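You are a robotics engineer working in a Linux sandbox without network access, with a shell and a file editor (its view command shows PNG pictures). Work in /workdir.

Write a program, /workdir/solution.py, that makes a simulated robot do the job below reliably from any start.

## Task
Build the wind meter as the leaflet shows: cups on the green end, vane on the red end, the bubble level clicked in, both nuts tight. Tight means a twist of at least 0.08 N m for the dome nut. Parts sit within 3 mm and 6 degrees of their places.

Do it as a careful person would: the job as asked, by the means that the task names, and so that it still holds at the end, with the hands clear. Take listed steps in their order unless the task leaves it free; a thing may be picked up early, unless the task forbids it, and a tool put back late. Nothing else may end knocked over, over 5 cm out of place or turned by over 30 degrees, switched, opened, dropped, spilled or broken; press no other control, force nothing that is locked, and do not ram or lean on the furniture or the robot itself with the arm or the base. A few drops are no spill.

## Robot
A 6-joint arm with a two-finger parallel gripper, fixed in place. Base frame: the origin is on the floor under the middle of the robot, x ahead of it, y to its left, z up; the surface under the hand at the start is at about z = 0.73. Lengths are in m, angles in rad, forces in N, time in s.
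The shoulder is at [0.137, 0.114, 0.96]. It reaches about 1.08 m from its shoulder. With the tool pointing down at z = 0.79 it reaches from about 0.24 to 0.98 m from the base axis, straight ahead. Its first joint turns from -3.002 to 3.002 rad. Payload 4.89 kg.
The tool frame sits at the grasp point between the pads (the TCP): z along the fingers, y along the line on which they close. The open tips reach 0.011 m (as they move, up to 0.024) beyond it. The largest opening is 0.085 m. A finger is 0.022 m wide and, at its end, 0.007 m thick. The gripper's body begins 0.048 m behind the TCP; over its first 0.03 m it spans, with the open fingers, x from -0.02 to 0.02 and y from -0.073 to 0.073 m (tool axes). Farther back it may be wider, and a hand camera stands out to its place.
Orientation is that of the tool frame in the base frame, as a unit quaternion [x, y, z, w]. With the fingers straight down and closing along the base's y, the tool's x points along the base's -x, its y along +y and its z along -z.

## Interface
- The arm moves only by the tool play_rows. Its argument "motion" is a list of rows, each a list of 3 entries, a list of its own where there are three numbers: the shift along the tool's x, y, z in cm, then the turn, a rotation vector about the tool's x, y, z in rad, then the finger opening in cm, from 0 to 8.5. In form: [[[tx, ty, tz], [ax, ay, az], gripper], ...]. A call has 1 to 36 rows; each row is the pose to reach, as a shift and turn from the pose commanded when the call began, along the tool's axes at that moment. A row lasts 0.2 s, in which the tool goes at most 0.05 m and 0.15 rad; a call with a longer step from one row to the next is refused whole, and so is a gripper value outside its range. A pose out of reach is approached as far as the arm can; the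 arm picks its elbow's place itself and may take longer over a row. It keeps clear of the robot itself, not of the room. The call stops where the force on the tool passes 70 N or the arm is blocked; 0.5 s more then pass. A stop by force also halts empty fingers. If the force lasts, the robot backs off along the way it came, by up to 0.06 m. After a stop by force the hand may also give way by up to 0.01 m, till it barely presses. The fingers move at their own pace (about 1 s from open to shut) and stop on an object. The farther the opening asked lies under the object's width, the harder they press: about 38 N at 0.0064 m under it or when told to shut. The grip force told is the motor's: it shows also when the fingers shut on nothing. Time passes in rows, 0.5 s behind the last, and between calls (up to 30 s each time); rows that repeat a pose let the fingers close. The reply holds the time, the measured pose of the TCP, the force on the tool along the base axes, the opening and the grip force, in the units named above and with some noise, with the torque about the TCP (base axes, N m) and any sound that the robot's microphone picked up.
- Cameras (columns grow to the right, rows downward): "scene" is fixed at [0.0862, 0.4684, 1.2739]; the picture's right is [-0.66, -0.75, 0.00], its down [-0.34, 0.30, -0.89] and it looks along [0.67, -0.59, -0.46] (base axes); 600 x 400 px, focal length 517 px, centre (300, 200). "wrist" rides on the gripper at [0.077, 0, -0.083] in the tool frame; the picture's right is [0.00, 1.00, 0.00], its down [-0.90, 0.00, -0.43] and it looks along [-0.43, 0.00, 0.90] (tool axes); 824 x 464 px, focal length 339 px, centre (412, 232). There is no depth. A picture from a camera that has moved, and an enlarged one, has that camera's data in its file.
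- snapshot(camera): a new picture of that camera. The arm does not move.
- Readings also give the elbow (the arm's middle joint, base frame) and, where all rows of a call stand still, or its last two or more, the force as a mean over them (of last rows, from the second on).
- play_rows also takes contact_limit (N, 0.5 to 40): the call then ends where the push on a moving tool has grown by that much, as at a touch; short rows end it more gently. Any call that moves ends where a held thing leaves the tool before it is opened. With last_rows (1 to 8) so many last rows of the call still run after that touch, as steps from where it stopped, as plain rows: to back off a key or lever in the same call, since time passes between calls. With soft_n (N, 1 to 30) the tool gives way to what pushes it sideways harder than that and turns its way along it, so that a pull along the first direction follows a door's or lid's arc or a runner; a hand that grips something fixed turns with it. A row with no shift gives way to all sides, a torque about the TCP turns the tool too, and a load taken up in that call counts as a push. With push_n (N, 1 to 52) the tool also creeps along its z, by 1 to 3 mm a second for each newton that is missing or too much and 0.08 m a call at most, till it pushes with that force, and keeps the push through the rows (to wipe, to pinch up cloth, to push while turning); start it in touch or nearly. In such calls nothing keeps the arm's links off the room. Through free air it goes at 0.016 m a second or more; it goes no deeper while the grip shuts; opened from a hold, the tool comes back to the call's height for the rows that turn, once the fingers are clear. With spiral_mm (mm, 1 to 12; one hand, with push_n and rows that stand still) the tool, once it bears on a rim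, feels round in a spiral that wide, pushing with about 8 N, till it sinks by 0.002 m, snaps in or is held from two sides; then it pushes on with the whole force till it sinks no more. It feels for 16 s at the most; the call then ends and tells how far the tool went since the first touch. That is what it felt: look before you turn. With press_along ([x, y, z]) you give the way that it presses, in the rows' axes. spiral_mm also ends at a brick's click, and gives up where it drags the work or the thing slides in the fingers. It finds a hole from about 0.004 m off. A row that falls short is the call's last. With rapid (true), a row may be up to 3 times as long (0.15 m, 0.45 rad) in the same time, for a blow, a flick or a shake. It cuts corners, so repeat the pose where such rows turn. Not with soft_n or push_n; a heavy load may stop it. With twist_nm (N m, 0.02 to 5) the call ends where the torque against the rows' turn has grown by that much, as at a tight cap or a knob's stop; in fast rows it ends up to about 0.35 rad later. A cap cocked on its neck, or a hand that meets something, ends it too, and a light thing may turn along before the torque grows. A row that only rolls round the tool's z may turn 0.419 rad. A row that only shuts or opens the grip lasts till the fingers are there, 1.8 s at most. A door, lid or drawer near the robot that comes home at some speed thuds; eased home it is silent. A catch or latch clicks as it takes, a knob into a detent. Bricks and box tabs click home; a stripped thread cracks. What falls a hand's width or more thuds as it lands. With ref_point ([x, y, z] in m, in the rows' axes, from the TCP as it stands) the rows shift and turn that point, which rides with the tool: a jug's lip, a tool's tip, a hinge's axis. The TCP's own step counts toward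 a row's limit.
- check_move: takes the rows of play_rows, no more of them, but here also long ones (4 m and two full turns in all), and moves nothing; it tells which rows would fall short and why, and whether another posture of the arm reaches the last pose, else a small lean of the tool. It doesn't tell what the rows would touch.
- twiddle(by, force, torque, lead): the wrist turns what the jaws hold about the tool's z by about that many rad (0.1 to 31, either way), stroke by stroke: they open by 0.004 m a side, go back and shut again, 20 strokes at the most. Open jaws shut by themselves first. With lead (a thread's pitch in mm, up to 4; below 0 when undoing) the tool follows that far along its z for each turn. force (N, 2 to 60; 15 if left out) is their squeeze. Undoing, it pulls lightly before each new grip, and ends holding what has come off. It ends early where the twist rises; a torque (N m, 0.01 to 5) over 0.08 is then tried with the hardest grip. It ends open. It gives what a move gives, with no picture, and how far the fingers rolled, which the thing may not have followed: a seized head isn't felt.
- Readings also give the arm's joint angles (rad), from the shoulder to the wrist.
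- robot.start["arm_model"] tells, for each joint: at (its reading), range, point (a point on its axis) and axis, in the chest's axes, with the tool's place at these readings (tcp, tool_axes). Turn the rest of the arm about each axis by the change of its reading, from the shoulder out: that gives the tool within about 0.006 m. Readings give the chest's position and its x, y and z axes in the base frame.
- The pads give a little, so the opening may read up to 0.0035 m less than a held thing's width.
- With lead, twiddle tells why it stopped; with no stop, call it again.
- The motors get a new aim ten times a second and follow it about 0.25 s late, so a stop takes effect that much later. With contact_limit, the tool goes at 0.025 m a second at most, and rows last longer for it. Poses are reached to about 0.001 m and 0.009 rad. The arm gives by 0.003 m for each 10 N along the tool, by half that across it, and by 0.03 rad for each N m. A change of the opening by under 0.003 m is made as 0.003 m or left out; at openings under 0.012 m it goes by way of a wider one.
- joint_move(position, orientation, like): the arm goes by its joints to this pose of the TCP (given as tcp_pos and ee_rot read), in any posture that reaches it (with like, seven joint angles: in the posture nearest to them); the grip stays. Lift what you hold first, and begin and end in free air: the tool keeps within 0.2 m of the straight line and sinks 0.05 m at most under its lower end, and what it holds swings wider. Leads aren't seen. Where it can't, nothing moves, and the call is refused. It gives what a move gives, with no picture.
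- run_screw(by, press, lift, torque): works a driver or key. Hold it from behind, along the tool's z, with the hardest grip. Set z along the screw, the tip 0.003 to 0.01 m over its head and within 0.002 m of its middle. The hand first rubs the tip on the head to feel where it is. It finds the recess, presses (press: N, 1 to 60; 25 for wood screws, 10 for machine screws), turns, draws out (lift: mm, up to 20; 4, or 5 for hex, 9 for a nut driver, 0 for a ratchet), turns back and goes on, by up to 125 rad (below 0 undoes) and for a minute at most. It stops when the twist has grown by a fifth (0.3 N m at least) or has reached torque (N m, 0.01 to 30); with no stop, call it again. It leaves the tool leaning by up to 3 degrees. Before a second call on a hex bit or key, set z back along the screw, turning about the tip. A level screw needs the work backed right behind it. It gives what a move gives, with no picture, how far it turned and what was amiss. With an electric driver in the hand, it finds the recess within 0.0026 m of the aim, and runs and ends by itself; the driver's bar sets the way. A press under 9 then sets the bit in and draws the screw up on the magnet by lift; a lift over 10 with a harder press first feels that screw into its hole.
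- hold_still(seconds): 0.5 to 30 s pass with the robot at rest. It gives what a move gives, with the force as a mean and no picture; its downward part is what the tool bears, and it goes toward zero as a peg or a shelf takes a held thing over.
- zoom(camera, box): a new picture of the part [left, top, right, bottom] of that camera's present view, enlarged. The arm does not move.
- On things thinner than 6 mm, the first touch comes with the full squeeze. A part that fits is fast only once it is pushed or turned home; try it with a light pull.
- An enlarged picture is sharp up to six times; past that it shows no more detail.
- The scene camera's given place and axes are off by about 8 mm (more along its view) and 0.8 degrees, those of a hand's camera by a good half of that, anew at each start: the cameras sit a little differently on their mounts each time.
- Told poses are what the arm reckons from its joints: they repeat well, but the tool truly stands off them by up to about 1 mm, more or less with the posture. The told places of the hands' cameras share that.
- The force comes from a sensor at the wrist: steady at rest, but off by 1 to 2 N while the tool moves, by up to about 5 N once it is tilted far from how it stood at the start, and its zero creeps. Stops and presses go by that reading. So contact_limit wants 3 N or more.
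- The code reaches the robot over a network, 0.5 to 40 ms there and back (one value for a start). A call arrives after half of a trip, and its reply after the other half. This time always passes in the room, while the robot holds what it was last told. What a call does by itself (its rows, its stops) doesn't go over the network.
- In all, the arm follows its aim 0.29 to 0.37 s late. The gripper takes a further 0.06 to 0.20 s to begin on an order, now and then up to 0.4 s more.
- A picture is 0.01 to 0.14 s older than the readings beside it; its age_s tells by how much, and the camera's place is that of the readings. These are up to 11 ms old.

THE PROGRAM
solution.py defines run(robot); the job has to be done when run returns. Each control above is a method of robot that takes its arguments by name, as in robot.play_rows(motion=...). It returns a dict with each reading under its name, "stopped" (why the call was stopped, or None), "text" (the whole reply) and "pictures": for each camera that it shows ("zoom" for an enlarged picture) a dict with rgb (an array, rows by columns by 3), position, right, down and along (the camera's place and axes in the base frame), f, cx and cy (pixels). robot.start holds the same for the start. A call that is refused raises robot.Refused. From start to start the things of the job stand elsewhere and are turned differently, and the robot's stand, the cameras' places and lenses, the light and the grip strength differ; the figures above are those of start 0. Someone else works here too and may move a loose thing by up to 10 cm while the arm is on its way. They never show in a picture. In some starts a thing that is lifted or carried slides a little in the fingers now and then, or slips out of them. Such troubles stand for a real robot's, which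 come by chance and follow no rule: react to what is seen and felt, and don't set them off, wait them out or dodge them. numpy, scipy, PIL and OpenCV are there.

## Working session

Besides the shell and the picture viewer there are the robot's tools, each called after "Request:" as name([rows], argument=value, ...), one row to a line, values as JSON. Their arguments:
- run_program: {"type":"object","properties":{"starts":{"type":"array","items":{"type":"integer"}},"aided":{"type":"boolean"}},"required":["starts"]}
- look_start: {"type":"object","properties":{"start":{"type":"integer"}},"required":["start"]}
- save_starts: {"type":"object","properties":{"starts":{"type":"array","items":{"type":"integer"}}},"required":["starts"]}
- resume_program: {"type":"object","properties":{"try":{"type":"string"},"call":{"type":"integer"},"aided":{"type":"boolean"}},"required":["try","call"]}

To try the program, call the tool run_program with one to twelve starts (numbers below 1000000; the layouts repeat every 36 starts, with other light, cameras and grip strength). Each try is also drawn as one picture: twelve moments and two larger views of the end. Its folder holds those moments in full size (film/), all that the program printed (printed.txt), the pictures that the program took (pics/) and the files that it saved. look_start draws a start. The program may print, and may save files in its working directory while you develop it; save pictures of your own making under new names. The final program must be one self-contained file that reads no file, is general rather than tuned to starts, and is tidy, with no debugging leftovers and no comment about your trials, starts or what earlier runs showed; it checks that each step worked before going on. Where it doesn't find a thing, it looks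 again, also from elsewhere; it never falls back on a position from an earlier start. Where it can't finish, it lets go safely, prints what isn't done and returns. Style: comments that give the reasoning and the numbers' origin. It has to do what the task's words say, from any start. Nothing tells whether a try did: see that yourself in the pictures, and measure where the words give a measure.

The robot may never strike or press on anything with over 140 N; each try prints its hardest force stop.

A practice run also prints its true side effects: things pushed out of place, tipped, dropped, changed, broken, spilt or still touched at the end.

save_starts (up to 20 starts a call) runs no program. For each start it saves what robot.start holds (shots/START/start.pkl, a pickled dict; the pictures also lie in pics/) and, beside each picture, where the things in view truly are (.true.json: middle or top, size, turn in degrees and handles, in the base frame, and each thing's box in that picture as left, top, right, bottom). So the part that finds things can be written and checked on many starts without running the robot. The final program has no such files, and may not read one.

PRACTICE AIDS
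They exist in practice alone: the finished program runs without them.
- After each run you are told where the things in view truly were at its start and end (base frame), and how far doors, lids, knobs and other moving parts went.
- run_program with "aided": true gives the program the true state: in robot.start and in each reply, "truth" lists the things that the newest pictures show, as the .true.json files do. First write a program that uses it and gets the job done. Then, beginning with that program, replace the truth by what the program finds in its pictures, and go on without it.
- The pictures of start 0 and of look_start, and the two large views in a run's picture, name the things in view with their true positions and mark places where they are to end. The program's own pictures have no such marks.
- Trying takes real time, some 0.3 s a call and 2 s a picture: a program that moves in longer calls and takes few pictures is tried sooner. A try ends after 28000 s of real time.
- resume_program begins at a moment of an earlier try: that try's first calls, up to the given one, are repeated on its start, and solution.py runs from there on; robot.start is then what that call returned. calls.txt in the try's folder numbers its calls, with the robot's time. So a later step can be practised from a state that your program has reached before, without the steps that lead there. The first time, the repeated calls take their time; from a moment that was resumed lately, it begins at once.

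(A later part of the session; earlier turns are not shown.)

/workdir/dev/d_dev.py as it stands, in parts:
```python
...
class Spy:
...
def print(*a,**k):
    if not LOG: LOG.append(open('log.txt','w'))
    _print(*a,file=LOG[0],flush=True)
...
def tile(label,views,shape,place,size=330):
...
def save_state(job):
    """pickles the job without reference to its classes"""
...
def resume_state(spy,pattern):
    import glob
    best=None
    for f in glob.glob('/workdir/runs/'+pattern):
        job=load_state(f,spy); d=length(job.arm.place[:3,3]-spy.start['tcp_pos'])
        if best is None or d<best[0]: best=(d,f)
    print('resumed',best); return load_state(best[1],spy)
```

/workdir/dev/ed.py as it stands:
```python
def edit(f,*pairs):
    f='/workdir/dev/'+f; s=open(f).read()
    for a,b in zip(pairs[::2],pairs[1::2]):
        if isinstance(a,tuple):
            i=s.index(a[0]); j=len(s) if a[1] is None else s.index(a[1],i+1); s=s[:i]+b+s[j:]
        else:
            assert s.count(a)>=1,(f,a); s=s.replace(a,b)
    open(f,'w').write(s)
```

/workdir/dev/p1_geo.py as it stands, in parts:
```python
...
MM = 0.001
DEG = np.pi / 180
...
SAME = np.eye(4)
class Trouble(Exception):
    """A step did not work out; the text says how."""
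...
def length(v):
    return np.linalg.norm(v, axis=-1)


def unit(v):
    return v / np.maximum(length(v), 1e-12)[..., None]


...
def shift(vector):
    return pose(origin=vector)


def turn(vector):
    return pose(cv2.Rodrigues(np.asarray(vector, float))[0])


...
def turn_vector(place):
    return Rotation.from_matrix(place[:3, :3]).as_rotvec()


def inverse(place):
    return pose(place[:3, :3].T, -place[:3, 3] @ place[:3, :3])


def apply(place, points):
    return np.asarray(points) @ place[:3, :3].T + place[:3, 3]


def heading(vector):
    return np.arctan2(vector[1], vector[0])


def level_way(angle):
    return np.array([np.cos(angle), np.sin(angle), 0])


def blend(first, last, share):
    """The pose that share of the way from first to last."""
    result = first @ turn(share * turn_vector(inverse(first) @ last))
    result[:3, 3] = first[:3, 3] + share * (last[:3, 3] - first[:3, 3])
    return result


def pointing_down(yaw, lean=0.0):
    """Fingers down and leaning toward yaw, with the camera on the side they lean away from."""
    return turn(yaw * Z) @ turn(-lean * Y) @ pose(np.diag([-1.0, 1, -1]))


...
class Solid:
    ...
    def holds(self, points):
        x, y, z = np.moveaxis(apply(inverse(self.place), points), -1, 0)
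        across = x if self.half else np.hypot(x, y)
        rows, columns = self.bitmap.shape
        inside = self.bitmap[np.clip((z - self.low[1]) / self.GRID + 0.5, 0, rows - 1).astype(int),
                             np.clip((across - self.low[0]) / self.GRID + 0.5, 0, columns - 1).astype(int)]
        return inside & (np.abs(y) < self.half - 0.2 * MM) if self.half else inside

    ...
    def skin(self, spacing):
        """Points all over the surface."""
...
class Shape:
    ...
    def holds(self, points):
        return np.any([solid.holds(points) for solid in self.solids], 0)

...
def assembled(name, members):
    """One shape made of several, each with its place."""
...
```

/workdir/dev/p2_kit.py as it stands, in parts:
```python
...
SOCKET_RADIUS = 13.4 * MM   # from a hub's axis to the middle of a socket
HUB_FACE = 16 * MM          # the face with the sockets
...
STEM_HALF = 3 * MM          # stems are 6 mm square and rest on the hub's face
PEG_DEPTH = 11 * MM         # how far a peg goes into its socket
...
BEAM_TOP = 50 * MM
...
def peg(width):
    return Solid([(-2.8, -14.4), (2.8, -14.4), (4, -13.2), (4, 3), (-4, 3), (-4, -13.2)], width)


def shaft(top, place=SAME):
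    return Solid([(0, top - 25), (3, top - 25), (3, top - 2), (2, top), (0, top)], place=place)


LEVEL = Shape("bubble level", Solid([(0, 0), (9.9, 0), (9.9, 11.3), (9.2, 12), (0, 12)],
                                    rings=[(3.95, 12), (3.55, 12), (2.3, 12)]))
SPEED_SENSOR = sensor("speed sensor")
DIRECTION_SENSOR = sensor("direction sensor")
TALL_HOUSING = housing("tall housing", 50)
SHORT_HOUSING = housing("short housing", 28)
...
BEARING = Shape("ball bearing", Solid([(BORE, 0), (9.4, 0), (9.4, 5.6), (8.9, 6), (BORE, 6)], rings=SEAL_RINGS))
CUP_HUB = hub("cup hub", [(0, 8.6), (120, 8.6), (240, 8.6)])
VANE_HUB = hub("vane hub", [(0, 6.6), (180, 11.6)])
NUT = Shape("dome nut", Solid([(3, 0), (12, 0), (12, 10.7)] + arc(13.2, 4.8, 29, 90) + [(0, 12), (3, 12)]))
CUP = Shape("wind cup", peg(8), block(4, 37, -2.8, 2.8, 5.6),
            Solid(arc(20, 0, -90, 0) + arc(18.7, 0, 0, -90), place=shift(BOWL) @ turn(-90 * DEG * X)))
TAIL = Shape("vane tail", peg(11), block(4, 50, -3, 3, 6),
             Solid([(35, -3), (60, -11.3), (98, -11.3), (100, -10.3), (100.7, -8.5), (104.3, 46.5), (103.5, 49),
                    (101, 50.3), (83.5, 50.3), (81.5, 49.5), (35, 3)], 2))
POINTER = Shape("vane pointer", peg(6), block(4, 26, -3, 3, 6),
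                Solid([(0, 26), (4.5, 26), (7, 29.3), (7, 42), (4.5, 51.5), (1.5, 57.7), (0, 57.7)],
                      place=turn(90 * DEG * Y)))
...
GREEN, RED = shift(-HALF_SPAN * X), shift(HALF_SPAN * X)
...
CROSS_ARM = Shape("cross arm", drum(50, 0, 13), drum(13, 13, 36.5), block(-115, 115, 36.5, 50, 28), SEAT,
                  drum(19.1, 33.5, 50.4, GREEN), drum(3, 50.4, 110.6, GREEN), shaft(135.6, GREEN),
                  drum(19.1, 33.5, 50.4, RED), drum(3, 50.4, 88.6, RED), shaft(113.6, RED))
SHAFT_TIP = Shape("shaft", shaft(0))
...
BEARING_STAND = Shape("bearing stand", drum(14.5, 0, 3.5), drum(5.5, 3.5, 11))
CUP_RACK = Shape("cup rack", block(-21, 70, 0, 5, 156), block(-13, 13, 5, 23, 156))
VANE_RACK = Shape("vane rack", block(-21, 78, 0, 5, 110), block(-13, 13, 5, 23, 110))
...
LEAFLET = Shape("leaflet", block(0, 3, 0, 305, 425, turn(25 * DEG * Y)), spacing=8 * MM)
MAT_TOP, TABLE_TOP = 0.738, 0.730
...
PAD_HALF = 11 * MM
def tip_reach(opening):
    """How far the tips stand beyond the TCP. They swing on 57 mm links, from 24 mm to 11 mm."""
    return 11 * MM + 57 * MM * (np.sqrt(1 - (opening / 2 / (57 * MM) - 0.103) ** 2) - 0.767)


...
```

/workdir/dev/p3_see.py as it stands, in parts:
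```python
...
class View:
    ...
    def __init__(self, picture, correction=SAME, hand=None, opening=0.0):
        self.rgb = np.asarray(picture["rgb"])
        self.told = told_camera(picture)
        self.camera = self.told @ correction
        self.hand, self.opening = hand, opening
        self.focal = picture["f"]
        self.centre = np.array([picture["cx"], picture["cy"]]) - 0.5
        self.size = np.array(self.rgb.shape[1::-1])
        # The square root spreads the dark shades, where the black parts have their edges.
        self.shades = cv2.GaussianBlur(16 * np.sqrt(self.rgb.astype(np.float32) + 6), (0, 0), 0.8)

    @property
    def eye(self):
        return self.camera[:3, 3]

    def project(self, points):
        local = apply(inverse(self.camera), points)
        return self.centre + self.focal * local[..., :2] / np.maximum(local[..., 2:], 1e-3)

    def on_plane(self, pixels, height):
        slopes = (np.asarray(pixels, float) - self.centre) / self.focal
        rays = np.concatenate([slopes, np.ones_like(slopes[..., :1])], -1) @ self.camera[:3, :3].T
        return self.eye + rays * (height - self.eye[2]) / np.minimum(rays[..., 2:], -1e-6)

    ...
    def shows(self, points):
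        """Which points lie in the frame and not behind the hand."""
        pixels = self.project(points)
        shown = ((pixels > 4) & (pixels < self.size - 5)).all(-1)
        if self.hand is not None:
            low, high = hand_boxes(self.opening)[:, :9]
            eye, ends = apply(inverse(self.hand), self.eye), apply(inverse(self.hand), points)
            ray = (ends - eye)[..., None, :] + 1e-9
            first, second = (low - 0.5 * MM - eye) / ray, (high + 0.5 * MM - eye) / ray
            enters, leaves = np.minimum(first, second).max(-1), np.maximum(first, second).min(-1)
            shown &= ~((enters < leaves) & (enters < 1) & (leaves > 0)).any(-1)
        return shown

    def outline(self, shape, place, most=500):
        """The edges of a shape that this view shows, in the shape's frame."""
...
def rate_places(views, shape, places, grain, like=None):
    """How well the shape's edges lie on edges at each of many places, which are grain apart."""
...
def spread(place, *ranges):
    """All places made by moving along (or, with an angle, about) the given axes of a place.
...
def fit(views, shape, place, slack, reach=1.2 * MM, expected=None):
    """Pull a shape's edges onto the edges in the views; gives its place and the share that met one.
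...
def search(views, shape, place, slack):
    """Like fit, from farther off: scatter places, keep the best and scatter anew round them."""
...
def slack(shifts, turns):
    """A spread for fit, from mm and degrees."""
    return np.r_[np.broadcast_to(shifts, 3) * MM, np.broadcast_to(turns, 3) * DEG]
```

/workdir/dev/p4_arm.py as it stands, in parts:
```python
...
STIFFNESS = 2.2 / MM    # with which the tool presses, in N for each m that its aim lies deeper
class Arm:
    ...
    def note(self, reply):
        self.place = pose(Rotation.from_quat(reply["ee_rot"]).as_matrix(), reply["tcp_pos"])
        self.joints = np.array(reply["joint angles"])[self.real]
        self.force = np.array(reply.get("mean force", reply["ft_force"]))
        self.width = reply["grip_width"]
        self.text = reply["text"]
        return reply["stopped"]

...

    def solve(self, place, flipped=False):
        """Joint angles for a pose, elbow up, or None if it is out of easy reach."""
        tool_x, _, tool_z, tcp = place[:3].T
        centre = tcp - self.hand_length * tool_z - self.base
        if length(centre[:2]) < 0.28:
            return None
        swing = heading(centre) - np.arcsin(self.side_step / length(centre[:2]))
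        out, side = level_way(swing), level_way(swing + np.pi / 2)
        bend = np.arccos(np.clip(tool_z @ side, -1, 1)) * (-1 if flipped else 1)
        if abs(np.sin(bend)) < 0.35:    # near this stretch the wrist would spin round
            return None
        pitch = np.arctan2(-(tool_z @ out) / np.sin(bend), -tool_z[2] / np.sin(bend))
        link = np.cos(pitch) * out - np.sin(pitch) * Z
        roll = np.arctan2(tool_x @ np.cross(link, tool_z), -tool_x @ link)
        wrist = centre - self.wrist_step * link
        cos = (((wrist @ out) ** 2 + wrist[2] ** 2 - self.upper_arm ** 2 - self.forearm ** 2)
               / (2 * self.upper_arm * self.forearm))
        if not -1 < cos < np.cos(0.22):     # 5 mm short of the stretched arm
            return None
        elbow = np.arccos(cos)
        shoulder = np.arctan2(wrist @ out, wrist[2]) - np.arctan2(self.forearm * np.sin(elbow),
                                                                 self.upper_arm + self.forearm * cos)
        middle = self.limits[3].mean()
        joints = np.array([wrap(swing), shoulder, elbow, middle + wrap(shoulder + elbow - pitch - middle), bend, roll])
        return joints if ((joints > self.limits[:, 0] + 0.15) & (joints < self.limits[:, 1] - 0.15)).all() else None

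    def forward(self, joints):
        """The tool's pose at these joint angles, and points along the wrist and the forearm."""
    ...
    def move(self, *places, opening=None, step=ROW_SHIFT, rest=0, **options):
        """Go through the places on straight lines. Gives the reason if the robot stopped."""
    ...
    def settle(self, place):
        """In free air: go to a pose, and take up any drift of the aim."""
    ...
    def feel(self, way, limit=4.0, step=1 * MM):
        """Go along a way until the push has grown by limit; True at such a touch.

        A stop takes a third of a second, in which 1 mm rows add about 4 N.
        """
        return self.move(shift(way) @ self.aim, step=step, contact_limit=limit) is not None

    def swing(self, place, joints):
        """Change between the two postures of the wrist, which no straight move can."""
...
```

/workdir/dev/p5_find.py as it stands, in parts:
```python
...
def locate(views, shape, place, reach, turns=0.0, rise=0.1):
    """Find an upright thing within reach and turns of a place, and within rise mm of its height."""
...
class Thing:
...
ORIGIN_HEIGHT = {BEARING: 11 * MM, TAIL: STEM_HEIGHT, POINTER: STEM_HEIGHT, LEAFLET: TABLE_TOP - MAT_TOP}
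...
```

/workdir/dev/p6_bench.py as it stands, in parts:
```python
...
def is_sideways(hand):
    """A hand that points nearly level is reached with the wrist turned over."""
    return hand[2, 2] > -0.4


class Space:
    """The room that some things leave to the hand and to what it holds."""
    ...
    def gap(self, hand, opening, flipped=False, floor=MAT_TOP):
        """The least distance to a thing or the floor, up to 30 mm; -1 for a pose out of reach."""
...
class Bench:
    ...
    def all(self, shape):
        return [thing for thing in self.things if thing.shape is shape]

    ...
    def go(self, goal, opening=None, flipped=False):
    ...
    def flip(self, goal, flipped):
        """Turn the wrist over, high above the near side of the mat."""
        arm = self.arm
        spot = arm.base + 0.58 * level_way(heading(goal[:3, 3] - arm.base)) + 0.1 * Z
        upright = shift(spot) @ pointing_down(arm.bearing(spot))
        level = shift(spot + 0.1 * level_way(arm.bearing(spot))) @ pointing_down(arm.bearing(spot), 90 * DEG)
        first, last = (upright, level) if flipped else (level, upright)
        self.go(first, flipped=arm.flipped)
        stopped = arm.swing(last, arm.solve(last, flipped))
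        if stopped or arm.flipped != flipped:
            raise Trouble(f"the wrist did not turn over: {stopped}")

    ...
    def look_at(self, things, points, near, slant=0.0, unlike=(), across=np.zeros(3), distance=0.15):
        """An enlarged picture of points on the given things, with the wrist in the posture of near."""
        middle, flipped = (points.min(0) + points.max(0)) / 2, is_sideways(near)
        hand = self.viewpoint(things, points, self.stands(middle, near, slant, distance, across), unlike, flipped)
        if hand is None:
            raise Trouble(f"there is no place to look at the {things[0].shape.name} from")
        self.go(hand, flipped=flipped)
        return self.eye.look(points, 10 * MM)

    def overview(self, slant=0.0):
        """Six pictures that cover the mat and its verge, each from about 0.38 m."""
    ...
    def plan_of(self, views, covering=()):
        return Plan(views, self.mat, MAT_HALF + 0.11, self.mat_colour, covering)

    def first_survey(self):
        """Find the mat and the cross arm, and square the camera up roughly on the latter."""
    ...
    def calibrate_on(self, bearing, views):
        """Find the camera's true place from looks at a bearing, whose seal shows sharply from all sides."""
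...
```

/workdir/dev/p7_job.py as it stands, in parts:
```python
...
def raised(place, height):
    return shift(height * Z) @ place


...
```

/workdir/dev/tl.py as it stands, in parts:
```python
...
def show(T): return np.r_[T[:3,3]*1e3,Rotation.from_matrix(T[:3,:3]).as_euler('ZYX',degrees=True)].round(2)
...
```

View /workdir/pics/m.png

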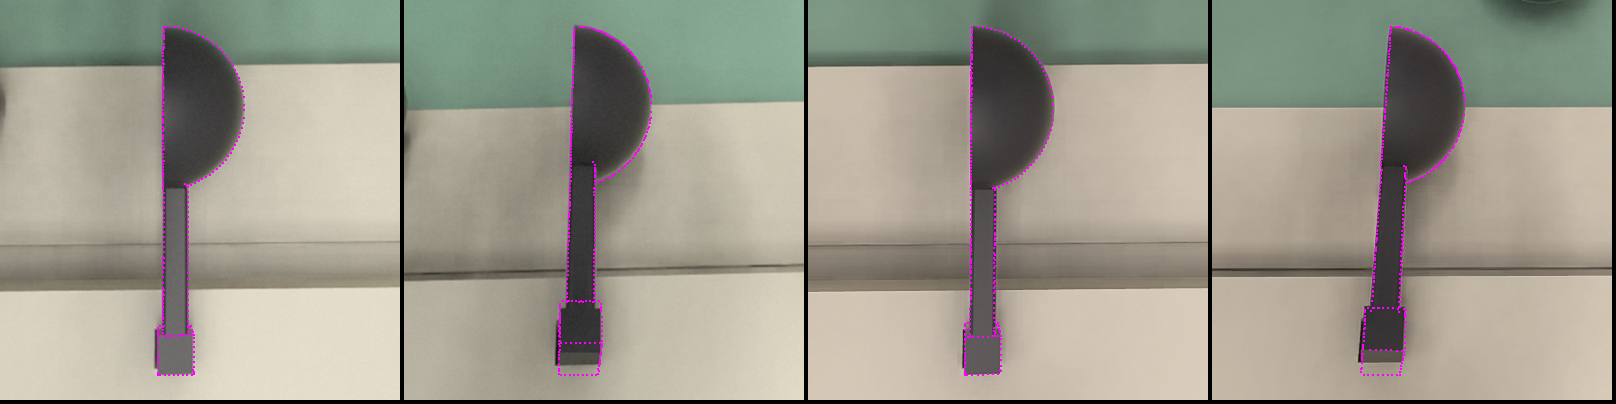

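```bash
cd /workdir/dev; rm p7_job.py; python - <<'E'
from ed import edit
edit('p3_see.py','''        self.hand, self.opening = hand, opening
''','''        self.hand, self.opening = hand, opening
        self.covers = []    # things that may hide a piece of what is looked at
''','''not behind the hand."""''','''not behind the hand or a cover."""''',
'''        return shown

''','''        for thing in self.covers:
            line = points[..., None, :] + np.arange(4)[:, None] * 5 * MM * unit(self.eye - points)[..., None, :]
            shown &= ~thing.shape.holds(apply(inverse(thing.place), line)).any(-1)
        return shown

''')
edit('p6_bench.py',('''        upright = shift(spot) @''','''        if stopped or arm.flipped'''),'''        yaw = arm.bearing(spot)
        upright = arm.solve(shift(spot) @ pointing_down(yaw))
        level = arm.solve(shift(spot + 0.1 * level_way(yaw)) @ pointing_down(yaw, 90 * DEG) @ turn(np.pi * Z), True)
        upright[5] = level[5] = np.clip(arm.joints[5], -2, 2)
        first, last = (upright, level) if flipped else (level, upright)
        self.go(arm.forward(first)[0], flipped=arm.flipped)
        stopped = arm.swing(arm.forward(last)[0], last)
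''',
'''        return self.eye.look(points, 10 * MM)
''','''        return self.look(points)

    def look(self, points):
        view = self.eye.look(points, 10 * MM)
        view.covers = self.all(CUP_RACK) + self.all(VANE_RACK)
        return view
''')
E
cat > p7_hand.py <<'E'
# ----------------------------------------------------------------------------------------
# Handling: taking parts, checking them in the hand, pushing them home, putting them down
# ----------------------------------------------------------------------------------------

FIXTURES = [CROSS_ARM, CUP_RACK, VANE_RACK, LEAFLET]
PARTS = [LEVEL, SPEED_SENSOR, DIRECTION_SENSOR, TALL_HOUSING, SHORT_HOUSING, BEARING, BEARING,
         CUP_HUB, VANE_HUB, CUP, CUP, CUP, TAIL, POINTER, NUT, NUT]
HUBS = (CUP_HUB, VANE_HUB)
HEADS = {CUP: 8 * MM, TAIL: 11 * MM, POINTER: 6 * MM}      # the parts with a peg, and its width

# How a round part is held, in mm: its width there, and how far the tips stay over its underside.
HOLDS = {LEVEL: (20, 5.5), SPEED_SENSOR: (27, 1.8), DIRECTION_SENSOR: (27, 1.8), TALL_HOUSING: (27, 25),
         SHORT_HOUSING: (38, 3), BEARING: (18.8, 0), CUP_HUB: (42, 3), VANE_HUB: (42, 3), NUT: (24, 2.5)}
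PLAY = 10 * MM      # the fingers open this much wider than a part
SQUEEZE = 7 * MM    # and shut this much narrower, which gives their full force
YAWS = np.arange(-180, 180, 15) * DEG
LEANS = np.array([0, 10, -10, 20, -20, 30, -30, 40, -40]) * DEG


class Grip:
    """The hand's pose in a part's frame, the part's width there, and how unwelcome the grip is."""

    def __init__(self, hand, width, cost):
        self.hand, self.width, self.cost = hand, width, cost


def pads_on(height, yaw, lean, width, low_corner=12 * MM):
    """The hand with the lowest point of its tips at a height. Leaning, it holds near that corner."""
    along = low_corner * np.sin(np.clip(lean, -30 * DEG, 30 * DEG))
    height += (PAD_HALF - abs(along)) * abs(np.sin(lean))
    return shift(height * Z) @ pointing_down(yaw, lean) @ shift([-along, 0, -tip_reach(width)])


def round_grips(shape):
    width, tips = np.array(HOLDS[shape]) * MM
    return [Grip(pads_on(tips, yaw, lean, width), width, 6 * abs(lean)) for lean in LEANS for yaw in YAWS]


def head_grips(shape):
    """From above on a peg's head, with the pads just outside the hub's boss.

    At yaw 0 the camera is on the peg's side of the fingers, where it sees the peg.
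    """
    width = HEADS[shape]
    return [Grip(shift((5.5 * MM + 20 * MM * max(0, np.sin(lean) * np.cos(yaw))) * X) @ pads_on(-2.2 * MM, yaw, lean, width, 0),
                 width, 8 * abs(lean) + yaw) for lean in LEANS[:5] for yaw in (0, np.pi)]


def stem_grips(shape):
    """From the side on a stem, between the hub's rim and the bowl or fin: for a part that lies flat."""
    return [Grip(shift(22 * MM * X) @ turn((side + roll) * X) @ pads_on(-depth, yaw, lean, 6 * MM, 0), 2 * STEM_HALF,
                 2 + 3 * abs(lean) + 8 * abs(roll) + yaw + (5 * MM - depth) / MM)
            for side in (-90 * DEG, 90 * DEG) for roll in LEANS[:7] for lean in 1.2 * LEANS[:7]
            for depth in (5 * MM, 3 * MM) for yaw in (0, np.pi)]


def way_out(hand):
    """The most nearly upward way that runs along the pads."""
    return unit(Z - hand[2, 1] * hand[:3, 1])


class Hands(Bench):
    def __init__(self, robot):
        super().__init__(robot)
        self.home = None    # where the held part was taken from
        self.bias = SAME    # of the look at the held part

    def choose_grip(self, part, grips, seats, travel=0.0):
        """The grip and the number of the seat that leave most room at both ends of the carry.

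        seats holds pairs of a place for the part and how unwelcome that is. Without seats only
        the taking counts. Gives None if nothing fits.
        """
        stands = [t for t in self.all(BEARING_STAND) if length((t.middle - part.middle)[:2]) < 8 * MM]
        others, itself = self.space(part, *stands, loaded=False), Space(self.arm, [part])
        floor = part.points[:, 2].min() - 0.5 * MM if part.shape in HEADS else 0
        known, best = {}, (-np.inf, None)

        def merit(hand, width, heights, floor=0):
            """Room in mm, up to 5, less a little for a wrist that is wound up."""
            key = tuple(np.round(hand[:3].ravel(), 4) + 0.0)
            if key not in known:
                flipped = is_sideways(hand)
                joints = self.arm.solve(hand, flipped)
                room = -1 if joints is None else min(
                    others.gap(shift(height * (Z if flipped else way_out(hand))) @ hand, width + PLAY, flipped, floor)
                    for height in heights)
                known[key] = -np.inf if room < 0.5 * MM else min(room / MM, 5) - 0.5 * abs(joints[5]) - 3 * flipped * abs(np.cos(joints[4]))
            return known[key]

        for grip in sorted(grips, key=lambda g: g.cost):
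            if 10 - grip.cost < best[0]:
                break
            hand = part.place @ grip.hand
            if hand[2, 2] > -0.6:
                continue
            total = merit(hand, grip.width, (0, 0.02, 0.05), floor) - grip.cost
            if total == -np.inf or total + 5 < best[0] or (part.shape in HEADS and itself.gap(hand, grip.width + 7 * MM, floor=0) < 0.5 * MM):
                continue
            merits = [merit(seat @ grip.hand, grip.width, (0, travel / 2, travel + 0.03)) - cost for seat, cost in seats] or [5]
            if total + max(merits) > best[0]:
                best = total + max(merits), (grip, int(np.argmax(merits)))
        if best[1]: print("   grip", round(best[0], 1), show(best[1][0].hand), best[1][1])    #DEV
        return best[1]

    def inspect(self, part, near):
        """Fix a part's place by two close looks from different sides."""
        shape, views, before = part.shape, [], part.place
        if shape in HEADS:
            for slant in (0, 40 * DEG):
                points = np.r_[part.points + 8 * MM, part.points - 8 * MM]
                views.append(self.look_at([part], points, near, slant, views, 0.5 * slant * part.place[:3, 0], 0.16))
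            place, met = max((search(views, shape, part.place @ turn(roll * X), slack(4, [12, 5, 4]))
                              for roll in np.array([0, -25, 25]) * DEG), key=lambda found: found[1])
        else:
            turns, place = 10 * DEG if shape in HUBS else 0.0, part.place
            for slant in (0, 30 * DEG):
                views.append(self.look_at([part], apply(place, shape.skin), near, slant, views))
                place, met = locate(views[-1:], shape, place, 5 * MM, turns)
                if met < 0.3:
                    break
            place, met = fit(views, shape, place, slack([3, 3, 2], [0.01, 0.01, 3 if turns else 0.01]))
        print("   seen", shape.name, round(met, 2), show(place), "moved", show(inverse(before) @ place)); tile("seen", views, shape, place)    #DEV
        if met < 0.4:
            raise Trouble(f"the {shape.name} is not where it was")
        part.place = place

    def take(self, part, grip):
        arm, hand, name = self.arm, part.place @ grip.hand, part.shape.name
        above = shift(30 * MM * way_out(hand)) @ hand
        self.go(above, grip.width + PLAY)
        arm.move(blend(hand, above, 0.5), step=15 * MM)
        if arm.feel(hand[:3, 3] - arm.aim[:3, 3], step=2.5 * MM):
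            if arm.place[2, 3] > hand[2, 3] + 2.5 * MM:
                arm.move(above)
                raise Trouble(f"the fingers met something at the {name}")
            arm.move(raised(arm.place, 1 * MM))
        arm.grip(grip.width - SQUEEZE)
        print("   took", round(arm.width * 1e3, 1), arm.force, show(inverse(hand) @ arm.place))    #DEV
        if not grip.width - 3.5 * MM < arm.width < grip.width + 2.5 * MM:
            arm.grip(grip.width + PLAY)
            arm.move(above)
            raise Trouble(f"the fingers missed the {name}")
        self.things.remove(part)
        self.held, self.home = part, part.place
        part.place = inverse(arm.place) @ part.place
        # The part still stands on its ground, so its height is sure. A fit that leaves the
        # height free errs by as much now as it will later, when the part may have slid.
        arm.move(rest=2)
        view = self.look(apply(arm.place, part.points))
        sure = self.fit_held(view, settled=True)
        print("   gripped", show(inverse(part.place) @ sure))    #DEV
        part.place = sure
        self.bias = inverse(self.fit_held(view)) @ sure
        print("   bias", show(self.bias))    #DEV
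        arm.move(above, step=10 * MM)

    def fit_held(self, view, settled=False):
        shape, place = self.held.shape, view.hand @ self.held.place
        if shape in HEADS:
            place, met = search([view], shape, place, slack(1, [8, 3, 3]) if settled else slack(2.5, 3))
        else:
            rise = 0.15 if settled else 4
            places = spread(place, (shift, X, 2 * MM, 0.5 * MM), (shift, Y, 2 * MM, 0.5 * MM), (shift, Z, rise * MM, 0.5 * MM))
            place = places[rate_places([view], shape, places, 0.5 * MM).argmax()]
            place, met = fit([view], shape, place, slack([2, 2, rise], [0.3, 0.3, 2 if shape in HUBS else 0.01]))
        tile("held %.2f" % met, [view], shape, place)    #DEV
        return inverse(view.hand) @ place

    def check_held(self):
        """See how the part sits between the fingers now."""
        arm, part = self.arm, self.held
        if not arm.holding:
            raise Trouble(f"the {part.shape.name} is not in the hand")
        place = self.fit_held(self.look(apply(arm.place, part.points))) @ self.bias
        print("   in hand", show(inverse(part.place) @ place), round(arm.width * 1e3, 1))    #DEV
        part.place = place

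    def hand_for(self, place):
        return place @ inverse(self.held.place)

    def let_go(self, *ways):
        """Open the fingers, and draw them away along the ways, one after the other."""
        arm, part = self.arm, self.held
        part.place = arm.place @ part.place
        self.things.append(part)
        self.held = None
        arm.grip(arm.width + PLAY)
        arm.move(*(shift(way) @ arm.aim for way in np.cumsum(ways, 0)), step=20 * MM)

    def set_down(self, place):
        arm = self.arm
        self.go(self.hand_for(raised(place, 25 * MM)))
        arm.move(self.hand_for(raised(place, 14 * MM)))
        arm.feel(-24 * MM * Z, step=1.5 * MM)
        self.let_go(35 * MM * way_out(arm.aim))
E
cat > p8_job.py <<'E'
# ----------------------------------------------------------------------------------------
# The job
# ----------------------------------------------------------------------------------------

class End:
    """One end of the cross arm: its shaft and what has been put on it."""

    def __init__(self, offset, top, hub, sockets):
        self.offset, self.top, self.hub, self.sockets = offset, top, hub, sockets
        self.tip = None         # where the shaft's tip is
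        self.measured = False   # whether the tip's height has been seen too
        self.parts = []

    @property
    def rotor(self):
        """The hub and what stands in its sockets."""
        return [part for part in self.parts if part.shape is self.hub or part.shape in HEADS]

    def seat(self, height):
        return shift(self.tip + (height - self.top) * Z)


def socket_at(angle):
    """A part's place in a hub's frame."""
    return turn(angle * Z) @ shift([SOCKET_RADIUS, 0, HUB_FACE + STEM_HALF])


def about(point, angle):
    return shift(point) @ turn(angle * Z) @ shift(-point)


class Job(Hands):
    def __init__(self, robot):
        super().__init__(robot)
        self.green = End(GREEN, 135.6 * MM, CUP_HUB, [(CUP, angle * DEG) for angle in (0, 120, 240)])
        self.red = End(RED, 113.6 * MM, VANE_HUB, [(TAIL, np.pi), (POINTER, 0.0)])
        self.fitted = []

    @property
    def loose(self):
        return [thing for thing in self.things if thing.shape in PARTS and thing not in self.fitted]

    @property
    def cross_arm(self):
        return self.all(CROSS_ARM)[0]

    # Keeping track

    def take_stock(self, views):
        plan = self.plan_of(views)
        self.things = take_stock(plan, FIXTURES, [])
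        if not self.all(CROSS_ARM):
            raise Trouble("the cross arm is not in sight")
        self.things += take_stock(plan, PARTS, self.things)
        self.things += [Thing(BEARING_STAND, raised(t.place, -ORIGIN_HEIGHT[BEARING])) for t in self.all(BEARING)]
        for end in (self.green, self.red):
            end.tip = apply(self.cross_arm.place @ end.offset, end.top * Z)
        print("   stock", len(self.things), [(t.shape.name[:9], round(t.score, 2)) for t in self.things if getattr(t, "score", 1) < 0.45])    #DEV

    def prepare(self):
        views = self.first_survey()
        self.take_stock(views)
        for bearing in sorted(self.all(BEARING), key=lambda thing: length(thing.middle - self.arm.base)):
            if self.calibrate_on(bearing, views):
                break
        else:
            raise Trouble("the camera could not be squared up")
        self.take_stock(views)

    def survey_again(self, slant=0.0):
        views = self.overview(slant)
        for found in take_stock(self.plan_of(views), [CROSS_ARM], []):
            if length(found.points - self.cross_arm.points).max() > 4 * MM:
                self.move_assembly(found.place @ inverse(self.cross_arm.place))
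        kept = [thing for thing in self.things if thing not in self.loose]
        wanted = list(PARTS)
        for thing in self.fitted + [self.held] * bool(self.held):
            wanted.remove(thing.shape)
        plan = self.plan_of(views, [self.cross_arm] + self.fitted)
        self.things = kept + take_stock(plan, wanted, [t for t in kept if t.shape is not BEARING_STAND])
        print("   again", len(self.loose), "of", len(wanted), [(t.shape.name[:9], round(t.score, 2)) for t in self.loose if t.score < 0.45])    #DEV

    def move_assembly(self, change):
        for thing in [self.cross_arm] + self.fitted:
            thing.place = change @ thing.place
        for end in (self.green, self.red):
            end.tip = apply(change, end.tip)

    def note_tip(self, end, tip):
        for part in end.parts:
            part.place = shift(tip - end.tip) @ part.place
        end.tip = tip
        middle = (self.green.tip + self.red.tip) / 2
        self.cross_arm.place = shift([*middle[:2], MAT_TOP]) @ turn(heading(self.red.tip - self.green.tip) * Z)

    def find_tip(self, end, near):
        """Look at a shaft's tip: twice, unless its height is known."""
        for _ in range(2):
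            place, views = shift(end.tip), []
            points = apply(place, SHAFT_TIP.skin[SHAFT_TIP.skin[:, 2] > -9 * MM])
            for slant in (0,) if end.measured else (30 * DEG, 0):
                views.append(self.look_at([self.cross_arm] + end.parts, points, near, slant, views, distance=0.14))
                views[-1].covers = end.rotor[:1]
                place, met = locate(views[-1:], SHAFT_TIP, place, 7 * MM)
                place, met = locate(views[-1:], SHAFT_TIP, place, 2 * MM)
            place, met = fit(views, SHAFT_TIP, place, slack([3, 3, 0.1 if end.measured else 2], 0.01))
            print("   tip", round(met, 2), show(place)[:3], "moved", (place[:3, 3] - end.tip) / MM); tile("tip", views, SHAFT_TIP, place)    #DEV
            if met > 0.5:
                end.measured = True
                return self.note_tip(end, place[:3, 3])
            self.survey_again()
        raise Trouble("the tip of a shaft is not in sight")

    def find_rotor(self, end, near):
        """Look from two sides at a hub, which may have turned on its shaft."""
        hub = end.rotor[0]
        members = [(part.shape, inverse(hub.place) @ part.place) for part in end.parts if part in end.rotor or part.shape is NUT]
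        shape = assembled("rotor", members + [(SHAFT_TIP, inverse(hub.place) @ shift(end.tip))])
        place, views = hub.place, []
        for slant in (35 * DEG, 0):
            views.append(self.look_at([self.cross_arm] + end.parts, apply(place, 1.4 * (hub.shape.skin - 11 * MM * Z) + 11 * MM * Z), near, slant, views))
            place, met = locate(views[-1:], shape, place, 4 * MM, 24 * DEG)
        place, met = fit(views, shape, place, slack(2, [0.2, 0.2, 3]))
        print("   rotor", round(met, 2), show(place), "moved", show(inverse(hub.place) @ place)); tile("rotor", views, hub.shape, place)    #DEV
        if met < 0.35:
            raise Trouble(f"the {hub.shape.name} is not where it was")
        self.note_tip(end, end.tip + place[:3, 3] - hub.place[:3, 3])
        self.note_turn(end, heading(place[:3, 0]) - heading(hub.place[:3, 0]))

    def note_turn(self, end, angle):
        for part in end.rotor:
            part.place = about(end.tip, angle) @ part.place

    def next_part(self, shape):
        """The loose part of a shape that has most room round it."""
        found = [thing for thing in self.loose if thing.shape is shape]
        if not found:
            raise Trouble(f"the {shape.name} is not in sight")
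        return max(found, key=lambda part: self.space(part).tree.query(part.middle)[0])

    # Putting parts together

    def push(self, height, hardest, end=None):
        """Push down, 6 N harder from step to step, until the tool stalls at a height. Gives how far short it is.

        The cross arm starts to tip at 9 N on an end, 65 mm outside its foot. Aiming inward
        holds it up by its shaft.
        """
        arm = self.arm
        arm.move(rest=2)
        start, zero, force, inward = arm.aim, arm.force[2], 0.0, np.zeros(3)
        sag = start[2, 3] - arm.place[2, 3]
        while force < hardest:
            before, force = arm.place[2, 3], force + 6
            if end:
                inward = unit((self.cross_arm.middle - end.tip) * (1, 1, 0)) * max(force - 12, 0) * 65 * MM / (height - MAT_TOP - 20 * MM)
            arm.move(shift((before + sag - start[2, 3] - force / STIFFNESS) * Z + inward / STIFFNESS) @ start, step=5 * MM, rest=2)
            force, short = arm.force[2] - zero, arm.place[2, 3] - height
            print("      push %.1f" % (short / MM), arm.force, (arm.place[:2, 3] - start[:2, 3]) / MM)    #DEV
            if short < -3 * MM or (short < 1.3 * MM and before - arm.place[2, 3] < 0.6 * MM and force > 6):
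                break
        short = arm.place[2, 3] - height
        arm.move(shift((arm.place[2, 3] + sag - start[2, 3] + 0.5 * MM) * Z) @ start, step=5 * MM, rest=1)
        return short

    def press_with_tips(self, top, opening, hardest, end):
        """Push on top of a part with the fingertips. top has its origin where they are to end."""
        arm, best = self.arm, None
        for hand in sorted((top @ pads_on(0, yaw, 0, opening) for yaw in YAWS), key=lambda h: length(turn_vector(inverse(arm.aim) @ h))):
            if self.space().gap(raised(hand, 8 * MM), opening) > 1 * MM and arm.solve(raised(hand, 45 * MM)) is not None:
                best = hand
                break
        if best is None:
            raise Trouble("there is no room to press")
        self.go(raised(best, 45 * MM), opening)
        arm.move(raised(best, 12 * MM), step=10 * MM)
        arm.settle(raised(best, 8 * MM))
        short = self.push(best[2, 3], hardest, end)
        arm.move(raised(best, 45 * MM), step=20 * MM)
        return short

    def fetch_round(self, shape, end, height, yaws=YAWS):
        """Take a round part and hold it over its shaft, or over the level's seat. Gives its seat."""
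        part = self.next_part(shape)
        ends = [end] if end else [self.green, self.red]
        travel = end.top - height if end else 4 * MM
        def seat_at(yaw):
            return shift(np.mean([e.seat(height)[:3, 3] for e in ends], 0)) @ turn(yaw * Z)
        choice = self.choose_grip(part, round_grips(shape), [(seat_at(yaw), 0) for yaw in yaws], travel)
        if choice is None:
            raise Trouble(f"there is no room to hold the {shape.name}")
        grip, number = choice
        self.inspect(part, raised(part.place @ grip.hand, 0.04))
        self.take(part, grip)
        for one in ends:
            self.find_tip(one, raised(seat_at(yaws[number]) @ grip.hand, travel + 0.02))
        seat = seat_at(yaws[number])
        self.go(self.hand_for(raised(seat, travel + 15 * MM)))
        self.check_held()
        self.arm.settle(self.hand_for(raised(seat, travel + 3 * MM)))
        return seat, travel

    def note_fitted(self, part, seat, end):
        part.place = seat
        self.fitted.append(part)
        if end:
            end.parts.append(part)

    def state(self, what, seat):    #DEV
        self.arm.move(rest=2); print("  ", what, show(inverse(seat) @ self.arm.place @ self.held.place), self.arm.force)    #DEV

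    def fit_level(self):
        seat, travel = self.fetch_round(LEVEL, None, BEAM_TOP)
        part = self.held
        self.push(self.hand_for(seat)[2, 3], 55)
        self.state("end", seat)    #DEV
        self.let_go(25 * MM * Z)
        self.note_fitted(part, seat, None)

    def slide_on(self, shape, end, height, yaws=YAWS):
        arm = self.arm
        seat, travel = self.fetch_round(shape, end, height, yaws)
        part, lead = self.held, (20 if shape in (TALL_HOUSING, SHORT_HOUSING) else 7) * MM
        for level, step in ((travel - lead, 1 * MM), (5 * MM, 3 * MM), (-4 * MM, 1 * MM)):
            if arm.feel((self.hand_for(seat)[2, 3] + level - arm.aim[2, 3]) * Z, step=step):
                break
        self.state("touch", seat)    #DEV
        if (arm.place @ part.place)[2, 3] > seat[2, 3] + 1.5 * MM:
            self.push(self.hand_for(seat)[2, 3], 35, end)
            self.state("pushed", seat)    #DEV
        self.let_go((travel + 15 * MM) * Z)
        self.note_fitted(part, seat, end)

    def fit_bearing(self, end, height):
        seat, travel = self.fetch_round(BEARING, end, height)
        part = self.held
        self.push(self.hand_for(raised(seat, 8 * MM))[2, 3], 40, end)
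        self.state("end", seat)    #DEV
        self.let_go((travel + 15 * MM) * Z)
        self.note_fitted(part, seat, end)
        print("   tips short", self.press_with_tips(raised(seat, 6 * MM), 10 * MM, 45, end))

    def turn_rotor(self, end, angle):
        """Carry a hub round on its shaft, by the head of one of its parts."""
        arm = self.arm
        for part in end.rotor[1:]:
            space = self.space(*end.rotor)
            for grip in head_grips(part.shape)[:2]:
                path = [about(end.tip, share * angle) @ part.place @ grip.hand for share in np.linspace(0, 1, 25)]
                joints = [arm.solve(raised(hand, 30 * MM)) for hand in path]
                if all(j is not None for j in joints) and np.abs(np.diff(joints, axis=0)).max() < 1:
                    self.go(raised(path[0], 30 * MM), grip.width + PLAY)
                    arm.move(raised(path[0], 10 * MM))
                    arm.feel(-9 * MM * Z)
                    arm.grip(grip.width - SQUEEZE)
                    print("   turning", np.degrees(angle), arm.width, arm.force)
                    for k in range(0, 24, 6):
                        print("     ", arm.move(*[raised(h, MM) for h in path[k + 1:k + 7]], rest=2, contact_limit=10), arm.force, arm.text.split("ft_torque")[1][:25])
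                    arm.grip(grip.width + PLAY)
                    arm.move(raised(arm.aim, 30 * MM))
                    self.note_turn(end, angle)
                    return
        raise Trouble("the hub cannot be turned")

    def fit_peg(self, shape, end):
        arm, hub = self.arm, end.rotor[0]
        part = min((t for t in self.loose if t.shape is shape), key=lambda t: t.place[2, 2])
        self.inspect(part, shift(part.middle + 60 * MM * Z) @ pointing_down(arm.bearing(part.middle)))
        options = [(socket, angle) for socket in end.sockets if socket[0] is shape
                   for angle in ((0.0,) if len(end.rotor) == 1 else np.arange(-120, 121, 15) * DEG)]
        # The hub counts as it stands; after a turn its other parts lie elsewhere.
        seats = [(hub.place @ socket_at(socket[1] + angle), (4 + abs(angle)) * bool(angle)) for socket, angle in options]
        choice = self.choose_grip(part, head_grips(shape) + stem_grips(shape), seats, PEG_DEPTH)
        if choice is None:
            raise Trouble(f"there is no room to hold the {shape.name}")
        grip, (socket, angle) = choice[0], options[choice[1]]
        if angle:
            self.turn_rotor(end, angle)
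        self.take(part, grip)
        self.check_held()
        self.find_rotor(end, self.hand_for(raised(hub.place @ socket_at(socket[1]), 0.04)))
        seat = hub.place @ socket_at(socket[1])
        sideways = is_sideways(self.hand_for(seat))
        self.go(self.hand_for(raised(seat, 32 * MM)), flipped=sideways)
        self.check_held()
        arm.settle(self.hand_for(raised(seat, 15 * MM)))
        self.state("over", seat)    #DEV
        save_state(self)    #DEV
        arm.feel(-18 * MM * Z)
        self.state("touch", seat)    #DEV
        self.push(self.hand_for(seat)[2, 3], 30, end)
        self.state("end", seat)    #DEV
        self.check_held()
        self.let_go(*([-25 * MM * arm.aim[:3, 2]] if sideways else []), 30 * MM * Z)
        end.sockets.remove(socket)
        self.note_fitted(part, seat, end)

    def fit_nut(self, end, height):
        arm = self.arm
        seat, travel = self.fetch_round(NUT, end, height)
        part = self.held
        save_state(self)    #DEV
        arm.feel(-8 * MM * Z)
        self.state("touch", seat)    #DEV
        arm.move(raised(arm.aim, -1.5 * MM))
        self.state("pressed", seat)    #DEV
        for _ in range(7):
            r = arm.robot.twiddle(by=31, force=15, torque=0.12, lead=1); arm.note(r); arm.aim = arm.place.copy(); arm.opening = arm.width
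            self.state("twiddled", seat)    #DEV
            if "twist" in r["text"] or r["stopped"]: print(r["text"]); break
        self.let_go(30 * MM * Z)
        self.note_fitted(part, seat, end)
E
python - <<'E'
from ed import edit
edit('p4_arm.py','''    def solve(self''','''    @property
    def holding(self):
        return self.width > self.opening + 2 * MM

    def solve(self''')
E
cat > e5.py <<'E'

def run(robot):
    spy=Spy(robot)
    if RESUME: job=resume_state(spy,RESUME)
    else: job=Job(spy); job.prepare(); job.k=0
    g,r=job.green,job.red
    def cup_yaws():
        b=job.arm.bearing(g.tip)+90*DEG
        return b+np.arange(3)*120*DEG
    steps=[lambda:job.fit_level(),lambda:job.slide_on(SPEED_SENSOR,g,.051),lambda:job.slide_on(DIRECTION_SENSOR,r,.051),
      lambda:job.slide_on(TALL_HOUSING,g,.051),lambda:job.slide_on(SHORT_HOUSING,r,.051),lambda:job.fit_bearing(g,.098),lambda:job.fit_bearing(r,.076),
      lambda:job.slide_on(CUP_HUB,g,.104,cup_yaws()),lambda:job.slide_on(VANE_HUB,r,.082,[heading(r.tip-g.tip)]),
      lambda:job.fit_peg(TAIL,r),lambda:job.fit_peg(POINTER,r),lambda:job.fit_nut(r,.104),
      lambda:job.fit_peg(CUP,g),lambda:job.fit_peg(CUP,g),lambda:job.fit_peg(CUP,g),lambda:job.fit_nut(g,.126)]
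    while job.k<len(steps):
        for k in range(3):
            print('##',job.k,'call',spy.n,'t',spy.clock); save_state(job)
            try: steps[job.k](); break
            except Trouble as e:
                print('TROUBLE',e)
                if job.held and not job.arm.holding: job.held=None
                if job.held: return
                job.survey_again((0,20*DEG,-12*DEG)[k])
            except Exception: print(traceback.format_exc()); return
        job.k+=1
    job.look_at([job.cross_arm]+job.fitted,job.cross_arm.points,job.arm.aim,45*DEG,distance=.3)
RESUME=None
E
./mk.sh e5.py; sed -i 's/^def raised.*$//' tl.py
```

```text
(no output)
```

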